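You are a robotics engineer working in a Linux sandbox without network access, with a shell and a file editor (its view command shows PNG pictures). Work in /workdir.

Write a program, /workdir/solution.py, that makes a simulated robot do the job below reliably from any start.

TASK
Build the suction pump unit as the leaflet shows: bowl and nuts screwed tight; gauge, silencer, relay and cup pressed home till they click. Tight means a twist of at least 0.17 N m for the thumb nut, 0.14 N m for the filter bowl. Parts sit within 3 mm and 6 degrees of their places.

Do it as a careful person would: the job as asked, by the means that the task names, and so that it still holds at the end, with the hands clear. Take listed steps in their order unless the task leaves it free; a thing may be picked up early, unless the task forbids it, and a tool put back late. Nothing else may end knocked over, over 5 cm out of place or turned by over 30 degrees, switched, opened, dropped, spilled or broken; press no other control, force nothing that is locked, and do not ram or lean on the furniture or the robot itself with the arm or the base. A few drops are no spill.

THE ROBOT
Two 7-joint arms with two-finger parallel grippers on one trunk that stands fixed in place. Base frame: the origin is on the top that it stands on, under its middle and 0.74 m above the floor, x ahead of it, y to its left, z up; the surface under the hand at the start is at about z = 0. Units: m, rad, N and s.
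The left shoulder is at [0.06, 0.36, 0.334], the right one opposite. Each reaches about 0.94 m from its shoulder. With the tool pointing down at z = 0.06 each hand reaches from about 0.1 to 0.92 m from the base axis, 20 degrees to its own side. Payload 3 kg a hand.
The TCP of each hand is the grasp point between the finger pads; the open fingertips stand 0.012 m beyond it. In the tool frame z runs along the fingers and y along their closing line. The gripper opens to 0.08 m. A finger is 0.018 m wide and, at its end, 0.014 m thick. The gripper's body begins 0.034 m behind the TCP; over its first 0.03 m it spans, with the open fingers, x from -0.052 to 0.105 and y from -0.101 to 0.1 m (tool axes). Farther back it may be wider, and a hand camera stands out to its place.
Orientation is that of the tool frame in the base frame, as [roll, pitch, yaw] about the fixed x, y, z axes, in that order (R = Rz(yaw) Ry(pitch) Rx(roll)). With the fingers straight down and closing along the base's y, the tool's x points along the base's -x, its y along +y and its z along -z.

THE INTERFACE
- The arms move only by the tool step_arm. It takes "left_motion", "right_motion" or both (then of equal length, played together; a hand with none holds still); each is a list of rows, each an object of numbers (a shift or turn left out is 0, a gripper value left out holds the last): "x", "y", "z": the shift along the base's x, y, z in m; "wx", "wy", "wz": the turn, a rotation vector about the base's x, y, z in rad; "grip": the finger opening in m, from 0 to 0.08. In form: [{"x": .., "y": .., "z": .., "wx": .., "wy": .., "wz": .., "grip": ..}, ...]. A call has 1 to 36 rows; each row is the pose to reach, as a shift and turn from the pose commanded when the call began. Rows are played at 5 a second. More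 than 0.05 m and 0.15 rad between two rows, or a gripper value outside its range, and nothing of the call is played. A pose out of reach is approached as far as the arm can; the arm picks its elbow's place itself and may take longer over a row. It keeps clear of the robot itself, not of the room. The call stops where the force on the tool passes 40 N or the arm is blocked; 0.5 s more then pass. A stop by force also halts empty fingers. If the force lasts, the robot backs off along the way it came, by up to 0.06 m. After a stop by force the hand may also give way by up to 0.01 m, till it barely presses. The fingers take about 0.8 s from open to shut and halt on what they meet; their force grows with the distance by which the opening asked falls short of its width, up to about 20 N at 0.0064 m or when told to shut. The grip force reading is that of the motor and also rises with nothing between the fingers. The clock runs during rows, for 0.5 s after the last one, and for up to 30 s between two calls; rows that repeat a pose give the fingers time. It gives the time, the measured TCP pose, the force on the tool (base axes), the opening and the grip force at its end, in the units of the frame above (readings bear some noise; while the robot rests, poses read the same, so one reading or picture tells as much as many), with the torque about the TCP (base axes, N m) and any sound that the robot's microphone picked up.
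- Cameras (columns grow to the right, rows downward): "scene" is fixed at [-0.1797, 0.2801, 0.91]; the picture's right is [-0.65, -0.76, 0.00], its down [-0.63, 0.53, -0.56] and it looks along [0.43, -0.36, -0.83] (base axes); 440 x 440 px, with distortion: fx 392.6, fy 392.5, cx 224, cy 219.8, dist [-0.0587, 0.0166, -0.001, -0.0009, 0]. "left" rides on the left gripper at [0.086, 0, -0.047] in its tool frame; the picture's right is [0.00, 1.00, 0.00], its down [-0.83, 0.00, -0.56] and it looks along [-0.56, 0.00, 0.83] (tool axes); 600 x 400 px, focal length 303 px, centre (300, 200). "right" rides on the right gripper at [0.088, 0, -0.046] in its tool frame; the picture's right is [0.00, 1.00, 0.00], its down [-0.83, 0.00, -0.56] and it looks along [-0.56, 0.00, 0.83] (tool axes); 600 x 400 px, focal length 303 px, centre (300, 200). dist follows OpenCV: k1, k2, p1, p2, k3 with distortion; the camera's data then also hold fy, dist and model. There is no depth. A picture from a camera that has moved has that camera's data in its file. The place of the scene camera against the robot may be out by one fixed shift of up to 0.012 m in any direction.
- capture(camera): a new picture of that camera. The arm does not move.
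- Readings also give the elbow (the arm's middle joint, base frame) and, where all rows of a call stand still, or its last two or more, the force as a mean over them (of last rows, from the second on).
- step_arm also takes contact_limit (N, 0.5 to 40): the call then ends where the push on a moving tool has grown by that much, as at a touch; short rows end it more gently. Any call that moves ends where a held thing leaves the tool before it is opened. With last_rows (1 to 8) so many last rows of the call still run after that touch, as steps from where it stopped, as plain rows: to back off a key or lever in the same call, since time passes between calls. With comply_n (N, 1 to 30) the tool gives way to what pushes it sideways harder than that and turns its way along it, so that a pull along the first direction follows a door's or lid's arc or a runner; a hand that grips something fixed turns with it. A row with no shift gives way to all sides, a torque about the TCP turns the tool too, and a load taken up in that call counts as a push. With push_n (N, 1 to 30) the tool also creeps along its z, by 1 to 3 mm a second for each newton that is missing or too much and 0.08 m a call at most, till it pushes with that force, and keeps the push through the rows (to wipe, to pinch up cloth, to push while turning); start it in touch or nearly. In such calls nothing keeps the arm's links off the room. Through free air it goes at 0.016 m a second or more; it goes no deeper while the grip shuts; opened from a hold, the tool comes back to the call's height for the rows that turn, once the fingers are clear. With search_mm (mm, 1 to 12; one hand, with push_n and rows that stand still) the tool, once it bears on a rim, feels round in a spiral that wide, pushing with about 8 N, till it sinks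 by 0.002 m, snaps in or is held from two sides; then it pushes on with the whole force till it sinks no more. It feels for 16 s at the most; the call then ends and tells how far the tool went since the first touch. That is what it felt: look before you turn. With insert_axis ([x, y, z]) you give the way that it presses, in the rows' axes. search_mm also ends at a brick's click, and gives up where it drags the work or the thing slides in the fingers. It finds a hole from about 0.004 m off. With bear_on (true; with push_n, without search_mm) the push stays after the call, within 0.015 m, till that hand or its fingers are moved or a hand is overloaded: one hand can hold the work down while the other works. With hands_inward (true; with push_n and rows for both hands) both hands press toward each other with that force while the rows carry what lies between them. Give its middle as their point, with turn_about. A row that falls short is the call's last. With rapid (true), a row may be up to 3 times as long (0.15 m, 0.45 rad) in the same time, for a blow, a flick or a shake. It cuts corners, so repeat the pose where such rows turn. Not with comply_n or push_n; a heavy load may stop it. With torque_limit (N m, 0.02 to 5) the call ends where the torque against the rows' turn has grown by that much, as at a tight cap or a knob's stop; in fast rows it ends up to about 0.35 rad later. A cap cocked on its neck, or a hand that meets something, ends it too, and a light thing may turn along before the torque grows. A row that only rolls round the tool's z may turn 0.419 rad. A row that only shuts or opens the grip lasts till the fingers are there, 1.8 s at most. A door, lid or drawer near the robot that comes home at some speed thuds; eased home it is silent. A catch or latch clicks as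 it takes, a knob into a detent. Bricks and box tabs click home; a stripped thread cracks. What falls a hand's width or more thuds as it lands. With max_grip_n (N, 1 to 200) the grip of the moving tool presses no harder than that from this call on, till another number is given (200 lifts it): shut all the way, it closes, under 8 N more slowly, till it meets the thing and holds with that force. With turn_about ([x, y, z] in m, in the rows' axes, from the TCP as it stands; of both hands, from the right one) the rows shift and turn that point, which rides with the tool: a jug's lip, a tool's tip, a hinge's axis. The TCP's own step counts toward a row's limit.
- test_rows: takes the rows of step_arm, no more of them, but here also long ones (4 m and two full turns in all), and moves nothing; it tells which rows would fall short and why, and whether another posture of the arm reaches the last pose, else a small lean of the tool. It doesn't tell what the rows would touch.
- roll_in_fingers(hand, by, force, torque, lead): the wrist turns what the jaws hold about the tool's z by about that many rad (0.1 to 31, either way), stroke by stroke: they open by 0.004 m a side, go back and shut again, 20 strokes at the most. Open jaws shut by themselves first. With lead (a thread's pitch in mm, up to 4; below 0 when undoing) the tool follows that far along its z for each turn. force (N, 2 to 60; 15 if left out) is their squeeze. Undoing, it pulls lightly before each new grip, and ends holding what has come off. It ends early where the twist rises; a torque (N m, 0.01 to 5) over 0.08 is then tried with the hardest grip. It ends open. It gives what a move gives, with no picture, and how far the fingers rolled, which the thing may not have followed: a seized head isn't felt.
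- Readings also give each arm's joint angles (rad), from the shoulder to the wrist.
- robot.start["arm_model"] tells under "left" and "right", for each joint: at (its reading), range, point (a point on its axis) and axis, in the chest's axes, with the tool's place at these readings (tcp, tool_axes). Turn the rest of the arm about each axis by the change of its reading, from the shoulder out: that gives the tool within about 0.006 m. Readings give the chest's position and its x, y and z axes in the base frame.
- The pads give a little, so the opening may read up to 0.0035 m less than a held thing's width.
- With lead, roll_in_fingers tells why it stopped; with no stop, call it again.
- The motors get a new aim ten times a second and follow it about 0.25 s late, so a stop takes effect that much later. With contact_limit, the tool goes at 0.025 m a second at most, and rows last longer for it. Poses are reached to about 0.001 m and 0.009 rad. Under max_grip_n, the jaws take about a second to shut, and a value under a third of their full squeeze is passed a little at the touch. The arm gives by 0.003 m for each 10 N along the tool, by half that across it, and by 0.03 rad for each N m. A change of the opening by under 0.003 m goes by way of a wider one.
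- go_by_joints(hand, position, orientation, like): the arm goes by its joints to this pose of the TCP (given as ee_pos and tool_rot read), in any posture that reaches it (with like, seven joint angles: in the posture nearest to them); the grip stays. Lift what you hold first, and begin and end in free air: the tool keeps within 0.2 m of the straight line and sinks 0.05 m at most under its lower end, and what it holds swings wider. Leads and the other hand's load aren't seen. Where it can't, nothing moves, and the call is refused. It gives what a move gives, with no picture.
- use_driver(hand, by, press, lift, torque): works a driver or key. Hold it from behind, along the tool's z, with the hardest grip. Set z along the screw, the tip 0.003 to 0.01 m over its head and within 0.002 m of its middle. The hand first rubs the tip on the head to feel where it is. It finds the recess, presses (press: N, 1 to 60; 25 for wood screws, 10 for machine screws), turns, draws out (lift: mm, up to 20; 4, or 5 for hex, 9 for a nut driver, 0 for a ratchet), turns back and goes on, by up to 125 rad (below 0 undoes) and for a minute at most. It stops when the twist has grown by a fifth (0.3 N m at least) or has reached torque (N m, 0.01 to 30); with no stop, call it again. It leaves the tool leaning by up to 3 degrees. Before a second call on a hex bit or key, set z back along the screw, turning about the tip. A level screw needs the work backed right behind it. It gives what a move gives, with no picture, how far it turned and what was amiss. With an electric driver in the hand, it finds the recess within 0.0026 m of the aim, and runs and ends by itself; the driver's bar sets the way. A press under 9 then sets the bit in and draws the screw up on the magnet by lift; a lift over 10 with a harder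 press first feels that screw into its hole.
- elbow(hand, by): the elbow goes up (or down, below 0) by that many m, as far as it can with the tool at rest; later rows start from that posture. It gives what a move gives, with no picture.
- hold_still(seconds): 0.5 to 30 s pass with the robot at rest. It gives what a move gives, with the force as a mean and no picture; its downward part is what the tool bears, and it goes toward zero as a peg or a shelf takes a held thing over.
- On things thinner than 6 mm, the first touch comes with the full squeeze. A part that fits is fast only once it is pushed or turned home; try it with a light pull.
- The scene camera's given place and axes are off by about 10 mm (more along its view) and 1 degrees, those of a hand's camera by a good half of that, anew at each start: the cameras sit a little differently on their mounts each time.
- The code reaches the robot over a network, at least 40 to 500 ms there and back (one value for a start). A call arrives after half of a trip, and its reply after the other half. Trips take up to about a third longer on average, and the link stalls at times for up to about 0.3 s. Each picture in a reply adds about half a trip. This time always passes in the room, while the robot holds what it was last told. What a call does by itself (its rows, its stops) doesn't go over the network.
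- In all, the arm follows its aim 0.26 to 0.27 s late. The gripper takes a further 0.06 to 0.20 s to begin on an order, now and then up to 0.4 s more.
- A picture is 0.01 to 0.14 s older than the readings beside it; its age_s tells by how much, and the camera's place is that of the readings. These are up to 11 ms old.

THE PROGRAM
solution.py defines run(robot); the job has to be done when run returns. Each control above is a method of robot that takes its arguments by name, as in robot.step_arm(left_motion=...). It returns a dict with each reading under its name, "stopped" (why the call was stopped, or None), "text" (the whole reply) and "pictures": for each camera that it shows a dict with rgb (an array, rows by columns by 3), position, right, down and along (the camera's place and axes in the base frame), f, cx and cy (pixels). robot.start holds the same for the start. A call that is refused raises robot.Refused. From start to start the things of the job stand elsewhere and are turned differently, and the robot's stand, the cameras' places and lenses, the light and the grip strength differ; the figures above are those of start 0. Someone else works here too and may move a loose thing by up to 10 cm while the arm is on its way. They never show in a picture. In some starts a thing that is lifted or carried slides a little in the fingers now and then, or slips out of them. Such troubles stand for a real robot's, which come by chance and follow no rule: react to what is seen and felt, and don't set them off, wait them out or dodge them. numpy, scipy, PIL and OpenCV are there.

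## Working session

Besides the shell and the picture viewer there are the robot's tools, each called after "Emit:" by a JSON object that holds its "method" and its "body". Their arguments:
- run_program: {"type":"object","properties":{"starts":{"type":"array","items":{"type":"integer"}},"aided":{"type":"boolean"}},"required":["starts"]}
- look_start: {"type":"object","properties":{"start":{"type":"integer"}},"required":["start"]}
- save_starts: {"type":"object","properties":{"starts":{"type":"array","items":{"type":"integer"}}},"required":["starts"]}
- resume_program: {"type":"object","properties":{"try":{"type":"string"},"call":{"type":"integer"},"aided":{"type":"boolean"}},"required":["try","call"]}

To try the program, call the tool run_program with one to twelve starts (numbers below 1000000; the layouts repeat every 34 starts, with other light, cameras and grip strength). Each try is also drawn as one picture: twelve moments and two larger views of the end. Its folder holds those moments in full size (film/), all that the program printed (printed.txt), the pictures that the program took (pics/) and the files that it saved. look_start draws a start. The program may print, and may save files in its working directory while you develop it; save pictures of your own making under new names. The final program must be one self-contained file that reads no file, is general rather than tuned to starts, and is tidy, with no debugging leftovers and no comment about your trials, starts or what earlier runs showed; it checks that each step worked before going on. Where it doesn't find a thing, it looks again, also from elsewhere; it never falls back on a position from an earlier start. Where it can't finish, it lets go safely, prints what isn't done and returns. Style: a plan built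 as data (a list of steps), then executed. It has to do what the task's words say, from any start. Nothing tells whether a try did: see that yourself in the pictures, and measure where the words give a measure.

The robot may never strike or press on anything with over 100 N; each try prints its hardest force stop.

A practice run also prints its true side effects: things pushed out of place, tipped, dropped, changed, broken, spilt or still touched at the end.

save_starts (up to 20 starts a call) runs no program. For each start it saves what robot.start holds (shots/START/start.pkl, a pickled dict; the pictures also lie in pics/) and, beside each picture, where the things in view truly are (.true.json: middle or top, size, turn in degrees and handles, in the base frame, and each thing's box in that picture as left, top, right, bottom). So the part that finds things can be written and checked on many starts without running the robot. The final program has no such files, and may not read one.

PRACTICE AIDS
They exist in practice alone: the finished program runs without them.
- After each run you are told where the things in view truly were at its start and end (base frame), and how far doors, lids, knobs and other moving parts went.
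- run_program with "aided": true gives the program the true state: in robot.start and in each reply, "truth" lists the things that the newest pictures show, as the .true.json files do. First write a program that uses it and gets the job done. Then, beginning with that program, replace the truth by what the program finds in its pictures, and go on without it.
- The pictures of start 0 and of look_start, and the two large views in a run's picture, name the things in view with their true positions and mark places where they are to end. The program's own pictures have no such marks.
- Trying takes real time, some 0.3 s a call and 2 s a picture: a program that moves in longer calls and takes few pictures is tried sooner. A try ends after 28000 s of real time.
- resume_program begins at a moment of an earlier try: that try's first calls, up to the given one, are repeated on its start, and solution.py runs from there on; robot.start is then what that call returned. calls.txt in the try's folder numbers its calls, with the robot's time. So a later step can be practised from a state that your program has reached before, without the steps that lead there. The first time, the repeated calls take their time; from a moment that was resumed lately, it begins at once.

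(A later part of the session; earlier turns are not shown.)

```bash
cd /workdir && cp keep/solution_v9.py solution.py && for d in runs/043_*; do mkdir -p keep/$(basename $d); cp $d/log.txt $d/states.pkl $d/film.png $d/printed.txt keep/$(basename $d)/; done; cat keep/043_*/log.txt | grep -a '!!' | sed -E 's/^ *[0-9]+ +[0-9]+ +[0-9]+ +//; s/\[[^]]*\]//g; s/<[^>]*>//g' | cut -c1-90 | sort | uniq -c | sort -rn | head -24; for s in 1047 1053; do echo == $s; grep -a -n -i -E "STOP.*(force|40)" keep/043_start$s/log.txt | grep -a -v "push on" | head -2 | cut -d: -f1 | while read n; do sed -n "$((n-3)),$((n+1))p" keep/043_start$s/log.txt | cut -c1-210; done; done; echo; grep -a -c -i "thud" keep/043_*/log.txt | tr '\n' ' '; echo; for d in keep/043_*; do echo -n "$(grep -a -c -i -E 'click|snap' $d/log.txt) "; done
```

```text
      9 !! travel right (, , , ) the right arm found no way
      1 !! travel left (, , , ) the left arm found no way
      1 !! travel left () the left arm found no way
      1 !! screw  there is no room to turn the thumb nut
      1 !! pick  the vacuum pump is no longer where it was
      1 !! pick  the hand met something on its way down
      1 !! feel  the rubber pad slipped out of the fingers
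      1 !! feel  the relay slipped out of the fingers
      1 !! close_on right   0.0396 the fingers missed the rubber pad
      1 !! close_on left   0.0232 the fingers missed the thumb nut
== 1047
 80  182  25      in hand was <rubber pad [350 -121 111] t0 y85> now <rubber pad [350 -120 111] t0 y85>
 80  182  25    refit_chassis (view#80, view#77) (<rubber pad [350 -120 111] t0 y85>) = 0.0003637
 81  187  25       . r rows4 [-0.0 -0.7 -72.0] lim5 > [349.8 -123.0 49.3] F [ 1. -1. -0.] o39.1 g40   
 82  189  25       . r rows10 [-0.3 -0.3 -14.7] lim4 > [350.4 -124.2 42.0] F [-0.  0.  0.] o39.1 g40 STOP stopped in row 7 (right hand): the force on the tool changed by as much as was asked; the commanded pose
 83  192  25       . r grope > [349.8 -123.4 25.1] F [0. 1. 1.] o39.1 g40 STOP stopped in row 3 (right hand): the force on the tool passed its limit at 40 N (the readings are from after the  
 80  182  25    refit_chassis (view#80, view#77) (<rubber pad [350 -120 111] t0 y85>) = 0.0003637
 81  187  25       . r rows4 [-0.0 -0.7 -72.0] lim5 > [349.8 -123.0 49.3] F [ 1. -1. -0.] o39.1 g40   
 82  189  25       . r rows10 [-0.3 -0.3 -14.7] lim4 > [350.4 -124.2 42.0] F [-0.  0.  0.] o39.1 g40 STOP stopped in row 7 (right hand): the force on the tool changed by as much as was asked; the commanded pose
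 83  192  25       . r grope > [349.8 -123.4 25.1] F [0. 1. 1.] o39.1 g40 STOP stopped in row 3 (right hand): the force on the tool passed its limit at 40 N (the readings are from after the  
 84  194  25       . r grip 46.6 > [349.8 -123.3 24.7] F [ 0. -1. -0.] o46.8 g0   
== 1053
 74  172  34        . l rows6 [-0.0 0.0 103.4] lim10 > [113.3 -56.9 121.9] F [-1.  0.  0.] o39.7 g36   
 74  172  34    set_down 
 77  180  35        . l rows5 [-0.6 -0.4 -85.1] lim3 > [299.5 49.6 50.5] F [-0.  0. -0.] o39.7 g35   
 78  184  35        . l rows18 [0.5 0.4 -26.4] lim2 > [301.0 50.1 27.0] F [ 0. -0. -0.] o39.5 g36 STOP stopped in row 18 (left hand): the force on the tool changed by as much as was asked; the commanded pose no
 79  186  35        . l grip 59.5 > [300.9 50.1 26.9] F [-0. -1. -0.] o59.9 g0   
104  239  37      in hand was <rubber pad [386 -130 111] t0 y86> now <rubber pad [386 -130 111] t1 y86>
104  239  37    refit_chassis (view#104, view#101) (<rubber pad [386 -130 111] t1 y86>) = 0.0006047
105  243  37       . r rows4 [0.5 -0.3 -72.2] lim5 > [387.3 -130.8 52.3] F [ 1. -0. -0.] o39.2 g36   
106  248  37       . r rows20 [-1.0 -0.1 -28.7] lim4 > [385.5 -130.6 27.1] F [-1.  1.  2.] o39.2 g36 STOP stopped in row 19 (right hand): the force on the tool changed by as much as was asked; the commanded pos
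107  249  37       . r grip 46.6 > [385.3 -130.7 27.1] F [-0. -1.  0.] o46.9 g0   

keep/043_start1044/log.txt:0 keep/043_start1045/log.txt:0 keep/043_start1046/log.txt:0 keep/043_start1047/log.txt:0 keep/043_start1048/log.txt:0 keep/043_start1049/log.txt:0 keep/043_start1050/log.txt:0 keep/043_start1051/log.txt:0 keep/043_start1052/log.txt:0 keep/043_start1053/log.txt:0 keep/043_start1066/log.txt:0 keep/043_start1069/log.txt:0 
4 4 4 4 4 4 4 4 4 4 4 4 
```

View /workdir/runs/043_start1048/film.png

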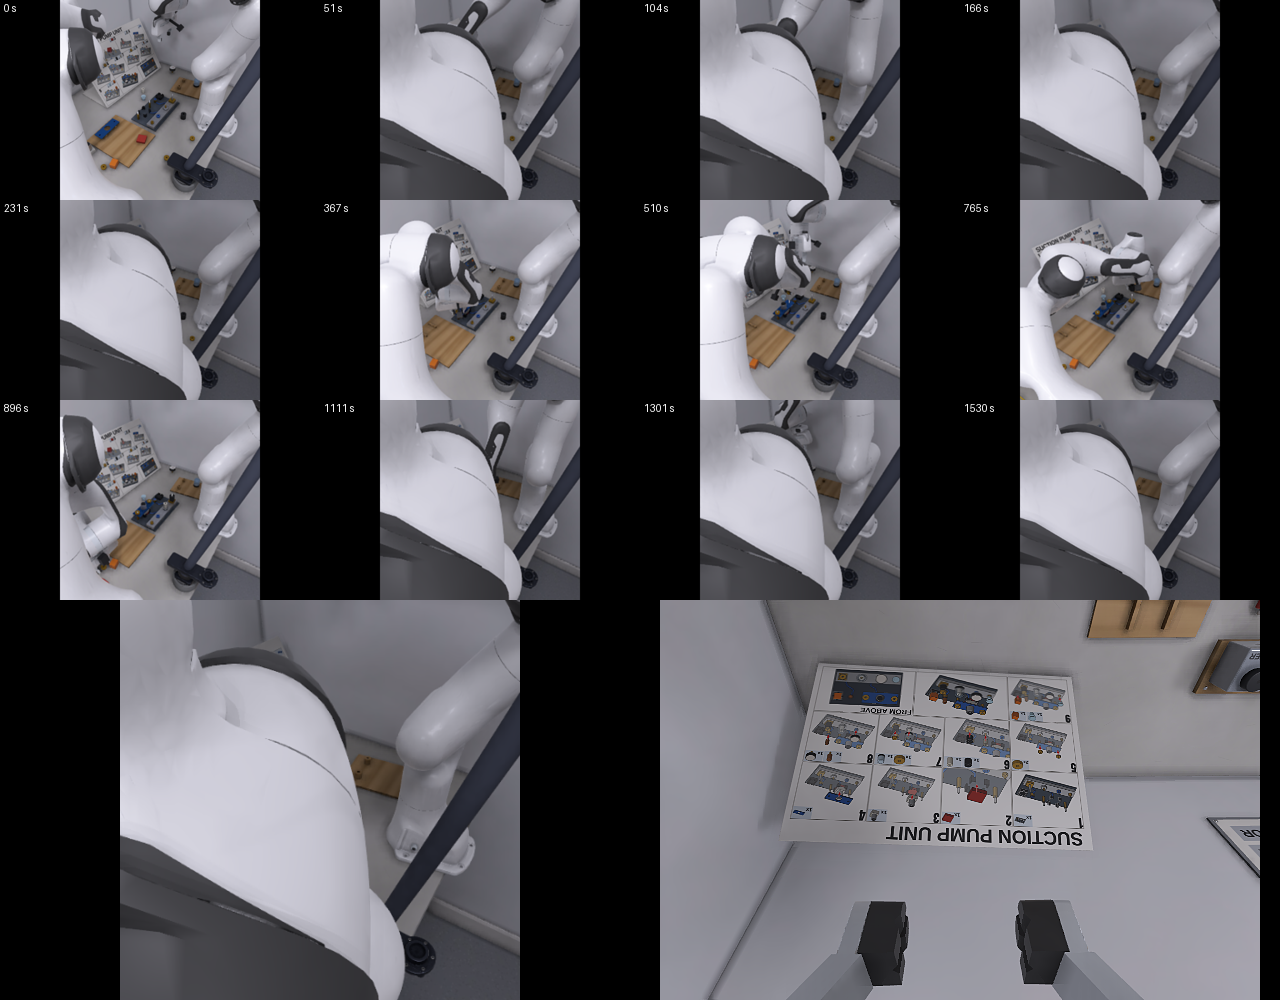

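```bash
cd /workdir && diff keep/solution_v8.py solution.py | grep '^>' | cut -c1-130; awk 'length>125' solution.py | wc -l; grep -n -i -E "open\(|pickle|truth|DEV\[|layout|trial|debug|TODO|\bprint\(" solution.py | cut -c1-140; python3 -c "import solution; print(len(solution.PLAN))"; grep -a -h "passed its limit" -B1 keep/043_start1053/log.txt | cut -c1-150
```

```text
>     Gaps to the robot's own body are counted short, since its controls insist on more room there;
>     those to the other arm are counted short by the berth.
>     def __init__(self, hand, limits, furniture, things, other_q, berth, shunned):
>         self.hand, self.limits, self.furniture, self.berth, self.shunned = hand, limits, furniture, berth, shunned
>                 (norm(balls[:, :, None] - self.balls) - self.radii).min(2) - BALL_RADII - self.berth * free,
>         return follow(hand, self.joints(hand), between(self.pose(hand), pose, np.linspace(0, 1, 16)[1:]))
> BERTH = 0.02
>         self.body, self.kit, self.held, self.berth = body, Counter(kit), None, BERTH
>         return Space(hand, self.body.limits[hand], walls, things, other_q, self.berth, self.shunned[hand])
>         up_and_down = follow(space.hand, posture, shift(np.outer([1, 2, 3, 2, 1, 0], rise / 3 * ways[k])) @ tools[k])
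>         line = up_and_down[:3]
>             whirl = np.fmin(5, (np.abs(np.diff(up_and_down, axis=0, prepend=[posture])).max() / 0.25) ** 3)
>         deadline, self.bench.berth = self.body.reading['clock'] + PATIENCE, BERTH
>         self.cramped(f'the hands have no room at the {part.name}')
>             if not any(self.bench.space(hand, []).furniture_gap(balls) < 0.002) and self.body.reaches(hand, pose):
>         posture = self.body.line_to(hand, tool)[-1]
>         self.bench.shunned[hand].append(posture if np.isfinite(posture).all() else self.body.joints(hand))
>         raise Trouble(reason)
> 
>     def cramped(self, reason):
>         """Gives up for want of room, and lets the next plan bring the arms nearer to each other."""
>         self.bench.berth = max(0, self.bench.berth - BERTH / 2)
>             self.cramped(f'there is no room to press the {step.part}')
>             self.cramped(f'there is no room to turn the {step.part}')
0
2651:        print(f'Stopped: {trouble}. Not done: ' + ', '.join(step.part for step in left))
2656:            print(f'While clearing the hands: {trouble}.')
2658:        print('The pump unit is built.')
13
220  509  47       . l wind11 > [390.6 -80.9 61.3] F [ 0.  0. -0.] o30.8 g0   q7 -0.15
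221  512  47       . l wind11 > [390.8 -81.5 60.0] F [0. 0. 1.] o30.8 g0 STOP stopped in row 11 (left hand): the force on the tool passed its limit at
```

Emit:
{"method": "run_program", "body": {"starts": [1061,1065,1067,1068,1070,1071,1072,1073,1074,1075,1076,1077], "aided": false}}

```text
start 1061: the program ran to its end; ended at 1798 s after 760 calls; force stops 0; side effects: none; picture: runs/044_start1061/film.png
truly, at the start (base frame, m): pump chassis middle [0.301, -0.262, 0.041], turned -95.0 degrees; rubber pad middle [0.452, -0.207, 0.006], turned -83.0 degrees; vacuum pump middle [0.13, 0.082, 0.03], turned 140.0 degrees; clamp plate middle [0.43, -0.02, 0.023], turned -90.0 degrees; filter element middle [0.18, -0.453, 0.015], turned 178.0 degrees; valve coil middle [0.33, -0.616, 0.015], turned -65.0 degrees; thumb nut middle [0.127, -0.204, 0.007], turned 105.0 degrees; thumb nut middle [0.192, 0.141, 0.007], turned -43.0 degrees; filter bowl middle [0.42, -0.559, 0.032], turned 149.0 degrees; vacuum gauge middle [0.456, -0.448, 0.021], turned 38.0 degrees; bronze silencer middle [0.253, -0.455, 0.016], turned 12.0 degrees; relay middle [0.181, -0.241, 0.016], turned -106.0 degrees; suction cup middle [0.227, -0.637, 0.014], turned 79.0 degrees; leaflet middle [0.628, -0.339, 0.154], turned -88.0 degrees; small parts board middle [0.335, -0.495, 0.014], turned -90.0 degrees; large parts board middle [0.345, -0.02, 0.01], turned -90.0 degrees
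truly, at the end (base frame, m): pump chassis middle [0.3, -0.261, 0.041], turned -96.0 degrees; rubber pad middle [0.347, -0.215, 0.015], turned 174.0 degrees; vacuum pump middle [0.348, -0.215, 0.051], turned 84.0 degrees; clamp plate middle [0.347, -0.215, 0.045], turned -96.0 degrees; filter element middle [0.256, -0.281, 0.048], turned -81.0 degrees; valve coil middle [0.249, -0.349, 0.052], turned -111.0 degrees; thumb nut middle [0.249, -0.348, 0.073], turned 18.0 degrees; thumb nut middle [0.353, -0.166, 0.054], turned -132.0 degrees; thumb nut middle [0.342, -0.265, 0.054], turned 178.0 degrees; filter bowl middle [0.256, -0.282, 0.049], turned 120.0 degrees; vacuum gauge middle [0.263, -0.212, 0.038], turned 102.0 degrees; bronze silencer middle [0.337, -0.317, 0.037], turned -18.0 degrees; relay middle [0.332, -0.362, 0.035], turned 84.0 degrees; suction cup middle [0.269, -0.159, 0.047], turned 9.0 degrees
The pump unit is built.

start 1065: the program ran to its end; ended at 1690 s after 733 calls; force stops 0; side effects: none; picture: runs/044_start1065/film.png
truly, at the start (base frame, m): pump chassis middle [0.299, -0.18, 0.041], turned 175.0 degrees; rubber pad middle [0.077, 0.149, 0.006], turned 19.0 degrees; vacuum pump middle [0.343, 0.101, 0.038], turned 14.0 degrees; clamp plate middle [0.43, 0.08, 0.023], turned -90.0 degrees; filter element middle [0.183, -0.357, 0.015], turned 92.0 degrees; valve coil middle [0.163, -0.427, 0.015], turned 27.0 degrees; thumb nut middle [0.105, -0.015, 0.007], turned -28.0 degrees; thumb nut middle [0.441, 0.187, 0.01], turned 120.0 degrees; thumb nut middle [0.228, 0.088, 0.015], turned 159.0 degrees; filter bowl middle [0.335, -0.529, 0.024], turned 0.0 degrees; vacuum gauge middle [0.497, -0.313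, 0.021], turned -87.0 degrees; bronze silencer middle [0.276, -0.376, 0.016], turned -91.0 degrees; relay middle [0.293, -0.06, 0.016], turned -107.0 degrees; suction cup middle [0.405, -0.499, 0.014], turned -66.0 degrees; leaflet middle [0.643, -0.142, 0.154], turned -92.0 degrees; small parts board middle [0.358, -0.376, 0.014], turned -84.0 degrees
truly, at the end (base frame, m): pump chassis middle [0.298, -0.179, 0.041], turned 174.0 degrees; vacuum pump middle [0.343, -0.226, 0.051], turned 84.0 degrees; clamp plate middle [0.343, -0.226, 0.045], turned -6.0 degrees; filter element middle [0.278, -0.134, 0.048], turned 7.0 degrees; valve coil middle [0.21, -0.129, 0.052], turned 153.0 degrees; thumb nut middle [0.394, -0.23, 0.054], turned -48.0 degrees; thumb nut middle [0.211, -0.128, 0.073], turned -123.0 degrees; thumb nut middle [0.294, -0.22, 0.054], turned -55.0 degrees; filter bowl middle [0.277, -0.134, 0.049], turned -50.0 degrees; vacuum gauge middle [0.347, -0.141, 0.038], turned -77.0 degrees; bronze silencer middle [0.242, -0.215, 0.037], turned 109.0 degrees; relay middle [0.197, -0.211, 0.035], turned -5.0 degrees; suction cup middle [0.4, -0.146, 0.047], turned 46.0 degrees
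The pump unit is built.

start 1067: the program ran to its end; ended at 1480 s after 687 calls; force stops 0; side effects: none; picture: runs/044_start1067/film.png
truly, at the start (base frame, m): pump chassis middle [0.31, -0.17, 0.041], turned -90.0 degrees; rubber pad middle [0.106, 0.047, 0.006], turned -37.0 degrees; vacuum pump middle [0.481, -0.123, 0.03], turned -175.0 degrees; clamp plate middle [0.43, 0.08, 0.023], turned -90.0 degrees; filter element middle [0.413, -0.332, 0.015], turned 155.0 degrees; valve coil middle [0.164, -0.096, 0.015], turned 6.0 degrees; thumb nut middle [0.069, -0.065, 0.007], turned -121.0 degrees; thumb nut middle [0.227, 0.105, 0.015], turned -90.0 degrees; thumb nut middle [0.443, -0.197, 0.007], turned -171.0 degrees; filter bowl middle [0.401, -0.519, 0.024], turned 127.0 degrees; vacuum gauge middle [0.18, -0.194, 0.021], turned 114.0 degrees; bronze silencer middle [0.268, -0.531, 0.022], turned 160.0 degrees; relay middle [0.316, 0.006, 0.024], turned 123.0 degrees; suction cup middle [0.193, -0.345, 0.022], turned -24.0 degrees; leaflet middle [0.634, -0.116, 0.154], turned -90.0 degrees; small parts board middle [0.264, -0.402, 0.014], turned -91.0 degrees
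truly, at the end (base frame, m): pump chassis middle [0.312, -0.168, 0.041], turned -90.0 degrees; rubber pad middle [0.354, -0.118, 0.015], turned -180.0 degrees; vacuum pump middle [0.354, -0.118, 0.051], turned -90.0 degrees; clamp plate middle [0.354, -0.118, 0.045], turned -90.0 degrees; filter element middle [0.269, -0.192, 0.048], turned 127.0 degrees; valve coil middle [0.27, -0.259, 0.052], turned 10.0 degrees; thumb nut middle [0.354, -0.068, 0.054], turned 137.0 degrees; thumb nut middle [0.27, -0.26, 0.073], turned 48.0 degrees; thumb nut middle [0.354, -0.168, 0.054], turned 135.0 degrees; filter bowl middle [0.27, -0.193, 0.049], turned 47.0 degrees; vacuum gauge middle [0.27, -0.123, 0.038], turned 73.0 degrees; bronze silencer middle [0.354, -0.22, 0.037], turned 47.0 degrees; relay middle [0.354, -0.265, 0.035], turned -1.0 degrees; suction cup middle [0.27, -0.07, 0.047], turned 13.0 degrees
The pump unit is built.

start 1068: the program ran to its end; ended at 1732 s after 791 calls; force stops 0; side effects: none; picture: runs/044_start1068/film.png
truly, at the start (base frame, m): pump chassis middle [0.31, -0.27, 0.041], turned -90.0 degrees; rubber pad middle [0.455, 0.088, 0.012], turned 98.0 degrees; vacuum pump middle [0.148, -0.117, 0.03], turned 32.0 degrees; clamp plate middle [0.43, -0.02, 0.023], turned -90.0 degrees; filter element middle [0.505, -0.49, 0.015], turned -108.0 degrees; thumb nut middle [0.376, 0.08, 0.015], turned 66.0 degrees; thumb nut middle [0.371, -0.132, 0.011], turned -3.0 degrees; thumb nut middle [0.444, -0.191, 0.007], turned 162.0 degrees; filter bowl middle [0.29, -0.517, 0.032], turned -25.0 degrees; vacuum gauge middle [0.187, -0.439, 0.021], turned -162.0 degrees; bronze silencer middle [0.33, -0.569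, 0.016], turned -146.0 degrees; relay middle [0.189, -0.297, 0.016], turned -154.0 degrees; suction cup middle [0.495, -0.523, 0.011], turned -7.0 degrees; small parts board middle [0.335, -0.495, 0.014], turned -90.0 degrees; leaflet middle [0.651, -0.303, 0.154], turned -88.0 degrees; large parts board middle [0.345, -0.019, 0.01], turned -90.0 degrees
truly, at the end (base frame, m): pump chassis middle [0.311, -0.266, 0.041], turned -90.0 degrees; rubber pad middle [0.353, -0.216, 0.015], turned 90.0 degrees; vacuum pump middle [0.353, -0.216, 0.051], turned -1.0 degrees; clamp plate middle [0.353, -0.217, 0.045], turned -90.0 degrees; filter element middle [0.269, -0.292, 0.048], turned -58.0 degrees; valve coil middle [0.269, -0.359, 0.052], turned -116.0 degrees; thumb nut middle [0.353, -0.166, 0.054], turned -64.0 degrees; thumb nut middle [0.268, -0.358, 0.073], turned -162.0 degrees; thumb nut middle [0.353, -0.266, 0.054], turned -165.0 degrees; filter bowl middle [0.268, -0.291, 0.049], turned 24.0 degrees; vacuum gauge middle [0.269, -0.221, 0.038], turned -16.0 degrees; bronze silencer middle [0.352, -0.318, 0.037], turned -36.0 degrees; relay middle [0.352, -0.363, 0.035], turned 0.0 degrees; suction cup middle [0.269, -0.168, 0.047], turned -128.0 degrees
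The pump unit is built.

start 1070: the program ran to its end; ended at 1591 s after 744 calls; force stops 1, the hardest at 40 N; side effects: none; picture: runs/044_start1070/film.png
truly, at the start (base frame, m): pump chassis middle [0.299, -0.171, 0.041], turned -86.0 degrees; rubber pad middle [0.203, 0.005, 0.012], turned -96.0 degrees; vacuum pump middle [0.12, -0.201, 0.03], turned 148.0 degrees; clamp plate middle [0.423, 0.082, 0.023], turned -91.0 degrees; filter element middle [0.188, -0.51, 0.015], turned 13.0 degrees; valve coil middle [0.374, -0.541, 0.015], turned 111.0 degrees; thumb nut middle [0.42, 0.173, 0.015], turned -31.0 degrees; thumb nut middle [0.268, 0.239, 0.007], turned -100.0 degrees; thumb nut middle [0.217, 0.072, 0.015], turned -38.0 degrees; filter bowl middle [0.422, -0.092, 0.024], turned 145.0 degrees; vacuum gauge middle [0.261, -0.381, 0.029], turned 67.0 degrees; bronze silencer middle [0.18, -0.194, 0.022], turned -120.0 degrees; relay middle [0.28, 0.142, 0.024], turned -97.0 degrees; suction cup middle [0.542, -0.42, 0.014], turned -25.0 degrees; leaflet middle [0.624, -0.098, 0.154], turned -84.0 degrees; small parts board middle [0.335, -0.395, 0.014], turned -90.0 degrees
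truly, at the end (base frame, m): pump chassis middle [0.299, -0.168, 0.041], turned -86.0 degrees; rubber pad middle [0.338, -0.115, 0.015], turned -176.0 degrees; vacuum pump middle [0.337, -0.115, 0.051], turned -175.0 degrees; clamp plate middle [0.338, -0.114, 0.045], turned -86.0 degrees; filter element middle [0.258, -0.196, 0.048], turned 87.0 degrees; valve coil middle [0.262, -0.262, 0.052], turned -68.0 degrees; thumb nut middle [0.341, -0.165, 0.054], turned -42.0 degrees; thumb nut middle [0.263, -0.263, 0.073], turned -107.0 degrees; thumb nut middle [0.334, -0.066, 0.054], turned -115.0 degrees; filter bowl middle [0.258, -0.196, 0.049], turned -118.0 degrees; vacuum gauge middle [0.254, -0.126, 0.038], turned 121.0 degrees; bronze silencer middle [0.344, -0.217, 0.037], turned -154.0 degrees; relay middle [0.347, -0.262, 0.035], turned 3.0 degrees; suction cup middle [0.25, -0.073, 0.047], turned 52.0 degrees
The pump unit is built.

start 1071: the program ran to its end; ended at 1712 s after 714 calls; force stops 0; side effects: none; picture: runs/044_start1071/film.png
truly, at the start (base frame, m): pump chassis middle [0.31, -0.17, 0.041], turned -90.0 degrees; rubber pad middle [0.253, 0.02, 0.014], turned 123.0 degrees; vacuum pump middle [0.366, 0.037, 0.038], turned 25.0 degrees; clamp plate middle [0.43, 0.08, 0.023], turned -90.0 degrees; filter element middle [0.462, -0.276, 0.015], turned -12.0 degrees; valve coil middle [0.457, -0.171, 0.015], turned -22.0 degrees; thumb nut middle [0.456, 0.169, 0.015], turned -94.0 degrees; thumb nut middle [0.163, -0.169, 0.007], turned 173.0 degrees; thumb nut middle [0.349, 0.241, 0.007], turned -2.0 degrees; filter bowl middle [0.11, -0.214, 0.024], turned -137.0 degrees; vacuum gauge middle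 [0.192, -0.258, 0.021], turned -134.0 degrees; bronze silencer middle [0.465, -0.405, 0.022], turned -133.0 degrees; relay middle [0.095, -0.146, 0.016], turned 94.0 degrees; suction cup middle [0.175, -0.524, 0.014], turned 75.0 degrees; leaflet middle [0.618, -0.206, 0.154], turned -92.0 degrees; small parts board middle [0.335, -0.395, 0.014], turned -90.0 degrees
truly, at the end (base frame, m): pump chassis middle [0.309, -0.169, 0.041], turned -91.0 degrees; rubber pad middle [0.352, -0.119, 0.015], turned 179.0 degrees; vacuum pump middle [0.352, -0.12, 0.051], turned 90.0 degrees; clamp plate middle [0.353, -0.121, 0.045], turned -91.0 degrees; filter element middle [0.267, -0.194, 0.048], turned -39.0 degrees; valve coil middle [0.265, -0.26, 0.052], turned -132.0 degrees; thumb nut middle [0.265, -0.26, 0.073], turned 166.0 degrees; thumb nut middle [0.352, -0.07, 0.054], turned -173.0 degrees; thumb nut middle [0.351, -0.17, 0.054], turned -85.0 degrees; filter bowl middle [0.266, -0.193, 0.049], turned -98.0 degrees; vacuum gauge middle [0.268, -0.123, 0.038], turned -148.0 degrees; bronze silencer middle [0.35, -0.222, 0.037], turned -70.0 degrees; relay middle [0.349, -0.267, 0.035], turned -1.0 degrees; suction cup middle [0.268, -0.07, 0.047], turned 143.0 degrees
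The pump unit is built.

start 1072: the program ran to its end; ended at 1530 s after 673 calls; force stops 0; side effects: none; picture: runs/044_start1072/film.png
truly, at the start (base frame, m): pump chassis middle [0.275, -0.177, 0.041], turned -86.0 degrees; rubber pad middle [0.347, 0.098, 0.014], turned -111.0 degrees; vacuum pump middle [0.131, 0.086, 0.03], turned -155.0 degrees; clamp plate middle [0.43, 0.08, 0.023], turned -90.0 degrees; filter element middle [0.482, -0.367, 0.015], turned -96.0 degrees; valve coil middle [0.393, -0.504, 0.015], turned 17.0 degrees; thumb nut middle [0.462, -0.073, 0.007], turned -75.0 degrees; thumb nut middle [0.4, -0.062, 0.007], turned -93.0 degrees; thumb nut middle [0.238, -0.019, 0.015], turned 150.0 degrees; filter bowl middle [0.28, -0.536, 0.024], turned -145.0 degrees; vacuum gauge middle [0.197, -0.391, 0.021], turned 82.0 degrees; bronze silencer middle [0.491, -0.486, 0.022], turned 12.0 degrees; relay middle [0.113, -0.105, 0.016], turned -2.0 degrees; suction cup middle [0.376, -0.397, 0.022], turned 71.0 degrees; leaflet middle [0.646, -0.21, 0.154], turned -88.0 degrees; small parts board middle [0.335, -0.395, 0.014], turned -90.0 degrees
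truly, at the end (base frame, m): pump chassis middle [0.274, -0.175, 0.041], turned -87.0 degrees; vacuum pump middle [0.313, -0.123, 0.051], turned -177.0 degrees; clamp plate middle [0.314, -0.123, 0.045], turned -87.0 degrees; filter element middle [0.233, -0.202, 0.048], turned -133.0 degrees; valve coil middle [0.237, -0.268, 0.052], turned -7.0 degrees; thumb nut middle [0.31, -0.073, 0.054], turned -100.0 degrees; thumb nut middle [0.316, -0.172, 0.054], turned -86.0 degrees; thumb nut middle [0.237, -0.269, 0.073], turned 97.0 degrees; filter bowl middle [0.233, -0.202, 0.049], turned 45.0 degrees; vacuum gauge middle [0.229, -0.132, 0.038], turned -19.0 degrees; bronze silencer middle [0.318, -0.224, 0.037], turned -80.0 degrees; relay middle [0.321, -0.269, 0.035], turned 3.0 degrees; suction cup middle [0.226, -0.079, 0.047], turned 125.0 degrees
The pump unit is built.

start 1073: the program ran to its end; ended at 1956 s after 865 calls; force stops 0; side effects: none; picture: runs/044_start1073/film.png
truly, at the start (base frame, m): pump chassis middle [0.26, -0.22, 0.041], turned -90.0 degrees; rubber pad middle [0.133, 0.182, 0.006], turned -40.0 degrees; vacuum pump middle [0.013, -0.098, 0.03], turned 136.0 degrees; clamp plate middle [0.38, 0.03, 0.023], turned -90.0 degrees; filter element middle [0.445, -0.276, 0.015], turned -75.0 degrees; valve coil middle [0.29, -0.546, 0.023], turned 1.0 degrees; thumb nut middle [0.242, 0.038, 0.015], turned -128.0 degrees; thumb nut middle [0.303, 0.185, 0.007], turned 80.0 degrees; thumb nut middle [0.41, -0.108, 0.007], turned 134.0 degrees; filter bowl middle [0.125, -0.172, 0.024], turned 42.0 degrees; vacuum gauge middle [0.399, -0.183, 0.021], turned -108.0 degrees; bronze silencer middle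 [0.277, -0.472, 0.016], turned 60.0 degrees; relay middle [0.132, -0.087, 0.016], turned 149.0 degrees; suction cup middle [0.367, -0.508, 0.022], turned 51.0 degrees; small parts board middle [0.31, -0.486, 0.014], turned -113.0 degrees; leaflet middle [0.605, -0.171, 0.154], turned -89.0 degrees
truly, at the end (base frame, m): pump chassis middle [0.258, -0.22, 0.041], turned -90.0 degrees; rubber pad middle [0.301, -0.171, 0.015], turned -89.0 degrees; vacuum pump middle [0.3, -0.17, 0.051], turned -90.0 degrees; clamp plate middle [0.299, -0.17, 0.045], turned -90.0 degrees; filter element middle [0.216, -0.244, 0.048], turned 127.0 degrees; valve coil middle [0.215, -0.311, 0.052], turned -44.0 degrees; thumb nut middle [0.3, -0.22, 0.054], turned -178.0 degrees; thumb nut middle [0.215, -0.311, 0.073], turned 153.0 degrees; thumb nut middle [0.301, -0.12, 0.054], turned 41.0 degrees; filter bowl middle [0.216, -0.244, 0.049], turned 56.0 degrees; vacuum gauge middle [0.216, -0.174, 0.038], turned -106.0 degrees; bronze silencer middle [0.3, -0.272, 0.037], turned 46.0 degrees; relay middle [0.299, -0.317, 0.035], turned 179.0 degrees; suction cup middle [0.217, -0.121, 0.047], turned 52.0 degrees
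The pump unit is built.

start 1074: the program ran to its end; ended at 1876 s after 778 calls; force stops 0; side effects: none; picture: runs/044_start1074/film.png
truly, at the start (base frame, m): pump chassis middle [0.276, -0.122, 0.041], turned -92.0 degrees; rubber pad middle [0.281, 0.286, 0.006], turned -128.0 degrees; vacuum pump middle [0.265, 0.132, 0.038], turned 33.0 degrees; clamp plate middle [0.38, 0.13, 0.023], turned -90.0 degrees; filter element middle [0.433, -0.196, 0.015], turned 87.0 degrees; valve coil middle [0.429, -0.466, 0.015], turned -81.0 degrees; thumb nut middle [0.437, 0.19, 0.007], turned 33.0 degrees; thumb nut middle [0.113, -0.005, 0.007], turned 73.0 degrees; thumb nut middle [0.205, 0.226, 0.015], turned -33.0 degrees; filter bowl middle [0.264, -0.284, 0.032], turned -169.0 degrees; vacuum gauge middle [0.206, -0.458, 0.021], turned -94.0 degrees; bronze silencer middle [0.162, -0.449, 0.008], turned -142.0 degrees; relay middle [0.143, -0.073, 0.016], turned -19.0 degrees; suction cup middle [0.129, -0.177, 0.014], turned -49.0 degrees; leaflet middle [0.597, -0.041, 0.154], turned -94.0 degrees; small parts board middle [0.285, -0.345, 0.014], turned -90.0 degrees
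truly, at the end (base frame, m): pump chassis middle [0.277, -0.121, 0.041], turned -93.0 degrees; rubber pad middle [0.322, -0.074, 0.015], turned 86.0 degrees; vacuum pump middle [0.322, -0.074, 0.051], turned 87.0 degrees; clamp plate middle [0.321, -0.074, 0.045], turned -94.0 degrees; filter element middle [0.234, -0.144, 0.048], turned 35.0 degrees; valve coil middle [0.23, -0.211, 0.052], turned -89.0 degrees; thumb nut middle [0.319, -0.124, 0.054], turned 176.0 degrees; thumb nut middle [0.324, -0.024, 0.054], turned 73.0 degrees; thumb nut middle [0.23, -0.211, 0.073], turned 157.0 degrees; filter bowl middle [0.233, -0.144, 0.049], turned -119.0 degrees; vacuum gauge middle [0.237, -0.074, 0.038], turned 161.0 degrees; bronze silencer middle [0.316, -0.175, 0.037], turned 130.0 degrees; relay middle [0.313, -0.22, 0.035], turned 177.0 degrees; suction cup middle [0.24, -0.021, 0.047], turned -126.0 degrees
The pump unit is built.

start 1075: the program ran to its end; ended at 1775 s after 827 calls; force stops 1, the hardest at 40 N; side effects: none; picture: runs/044_start1075/film.png
truly, at the start (base frame, m): pump chassis middle [0.31, -0.47, 0.041], turned -90.0 degrees; rubber pad middle [0.097, -0.197, 0.006], turned 64.0 degrees; vacuum pump middle [0.195, -0.224, 0.034], turned 35.0 degrees; clamp plate middle [0.43, -0.22, 0.023], turned -90.0 degrees; filter element middle [0.107, -0.764, 0.023], turned 54.0 degrees; valve coil middle [0.449, -0.633, 0.015], turned 164.0 degrees; thumb nut middle [0.291, -0.248, 0.015], turned -77.0 degrees; thumb nut middle [0.432, -0.327, 0.011], turned 174.0 degrees; thumb nut middle [0.193, -0.415, 0.007], turned -166.0 degrees; filter bowl middle [0.1, -0.678, 0.032], turned 95.0 degrees; vacuum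 gauge middle [0.454, -0.416, 0.021], turned 45.0 degrees; bronze silencer middle [0.098, -0.723, 0.016], turned -118.0 degrees; relay middle [0.294, -0.084, 0.016], turned -87.0 degrees; suction cup middle [0.189, -0.478, 0.014], turned 177.0 degrees; leaflet middle [0.634, -0.379, 0.154], turned -91.0 degrees; small parts board middle [0.204, -0.697, 0.014], turned -83.0 degrees
truly, at the end (base frame, m): pump chassis middle [0.308, -0.469, 0.041], turned -90.0 degrees; rubber pad middle [0.351, -0.419, 0.015], turned -180.0 degrees; vacuum pump middle [0.35, -0.418, 0.051], turned 88.0 degrees; clamp plate middle [0.351, -0.419, 0.045], turned -90.0 degrees; filter element middle [0.267, -0.494, 0.048], turned 85.0 degrees; valve coil middle [0.267, -0.561, 0.052], turned 157.0 degrees; thumb nut middle [0.35, -0.468, 0.054], turned -154.0 degrees; thumb nut middle [0.267, -0.561, 0.073], turned 15.0 degrees; thumb nut middle [0.35, -0.368, 0.054], turned 152.0 degrees; filter bowl middle [0.266, -0.494, 0.049], turned 150.0 degrees; vacuum gauge middle [0.266, -0.424, 0.038], turned -25.0 degrees; bronze silencer middle [0.35, -0.52, 0.037], turned -79.0 degrees; relay middle [0.351, -0.565, 0.035], turned -90.0 degrees; suction cup middle [0.266, -0.371, 0.047], turned -35.0 degrees
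The pump unit is built.

start 1076: the program ran to its end; ended at 1592 s after 726 calls; force stops 0; side effects: none; picture: runs/044_start1076/film.png
truly, at the start (base frame, m): pump chassis middle [0.272, -0.227, 0.041], turned -93.0 degrees; rubber pad middle [0.336, 0.17, 0.006], turned 114.0 degrees; vacuum pump middle [0.274, 0.0, 0.038], turned 107.0 degrees; clamp plate middle [0.43, 0.03, 0.023], turned -90.0 degrees; filter element middle [0.323, -0.589, 0.015], turned -4.0 degrees; valve coil middle [0.394, -0.153, 0.015], turned -81.0 degrees; thumb nut middle [0.233, 0.114, 0.015], turned 102.0 degrees; thumb nut middle [0.186, 0.091, 0.007], turned 147.0 degrees; thumb nut middle [0.405, -0.272, 0.007], turned -106.0 degrees; filter bowl middle [0.456, -0.545, 0.018], turned 32.0 degrees; vacuum gauge middle [0.268, -0.395, 0.029], turned 108.0 degrees; bronze silencer middle [0.177, -0.418, 0.022], turned 117.0 degrees; relay middle [0.08, -0.098, 0.016], turned -173.0 degrees; suction cup middle [0.284, -0.51, 0.022], turned -155.0 degrees; leaflet middle [0.626, -0.299, 0.154], turned -94.0 degrees; small parts board middle [0.335, -0.445, 0.014], turned -90.0 degrees
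truly, at the end (base frame, m): pump chassis middle [0.271, -0.224, 0.041], turned -93.0 degrees; rubber pad middle [0.316, -0.177, 0.015], turned 87.0 degrees; vacuum pump middle [0.315, -0.176, 0.051], turned 87.0 degrees; clamp plate middle [0.316, -0.175, 0.045], turned -94.0 degrees; filter element middle [0.228, -0.247, 0.048], turned -37.0 degrees; valve coil middle [0.224, -0.314, 0.052], turned -56.0 degrees; thumb nut middle [0.224, -0.313, 0.073], turned -166.0 degrees; thumb nut middle [0.318, -0.126, 0.054], turned 122.0 degrees; thumb nut middle [0.313, -0.226, 0.054], turned -152.0 degrees; filter bowl middle [0.227, -0.247, 0.049], turned -4.0 degrees; vacuum gauge middle [0.231, -0.177, 0.038], turned -152.0 degrees; bronze silencer middle [0.31, -0.278, 0.037], turned 60.0 degrees; relay middle [0.308, -0.323, 0.035], turned -3.0 degrees; suction cup middle [0.234, -0.124, 0.047], turned -72.0 degrees
The pump unit is built.

start 1077: the program ran to its end; ended at 1628 s after 736 calls; force stops 0; side effects: none; picture: runs/044_start1077/film.png
truly, at the start (base frame, m): pump chassis middle [0.31, -0.37, 0.041], turned -90.0 degrees; rubber pad middle [0.255, -0.206, 0.014], turned 115.0 degrees; vacuum pump middle [0.361, -0.209, 0.038], turned 131.0 degrees; clamp plate middle [0.43, -0.12, 0.023], turned -90.0 degrees; filter element middle [0.462, -0.408, 0.015], turned -65.0 degrees; valve coil middle [0.47, -0.355, 0.015], turned 83.0 degrees; thumb nut middle [0.422, -0.299, 0.007], turned -157.0 degrees; thumb nut middle [0.431, -0.251, 0.007], turned 120.0 degrees; thumb nut middle [0.159, -0.036, 0.007], turned -24.0 degrees; vacuum gauge middle [0.197, -0.404, 0.021], turned 0.0 degrees; bronze silencer middle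 [0.469, -0.312, 0.022], turned 5.0 degrees; relay middle [0.177, -0.193, 0.016], turned -120.0 degrees; suction cup middle [0.478, -0.707, 0.014], turned 51.0 degrees; small parts board middle [0.335, -0.595, 0.014], turned -90.0 degrees; leaflet middle [0.651, -0.395, 0.154], turned -91.0 degrees; red plug middle [0.41, 0.074, 0.008], turned -90.0 degrees
truly, at the end (base frame, m): pump chassis middle [0.311, -0.369, 0.041], turned -90.0 degrees; vacuum pump middle [0.353, -0.319, 0.051], turned 90.0 degrees; clamp plate middle [0.353, -0.318, 0.045], turned -90.0 degrees; filter element middle [0.268, -0.394, 0.048], turned -152.0 degrees; valve coil middle [0.268, -0.461, 0.052], turned -45.0 degrees; thumb nut middle [0.353, -0.369, 0.054], turned -68.0 degrees; thumb nut middle [0.353, -0.269, 0.054], turned 137.0 degrees; thumb nut middle [0.269, -0.461, 0.073], turned 4.0 degrees; filter bowl middle [0.269, -0.394, 0.049], turned 118.0 degrees; vacuum gauge middle [0.269, -0.324, 0.038], turned 105.0 degrees; bronze silencer middle [0.353, -0.421, 0.037], turned 73.0 degrees; relay middle [0.353, -0.466, 0.035], turned 90.0 degrees; suction cup middle [0.269, -0.271, 0.047], turned 99.0 degrees
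The pump unit is built.
```

```bash
cd /workdir && cmp solution.py runs/044_start1077/solution.py && cmp solution.py keep/solution_v9.py && echo "solution.py is the file that was just run"
```

```text
solution.py is the file that was just run
```

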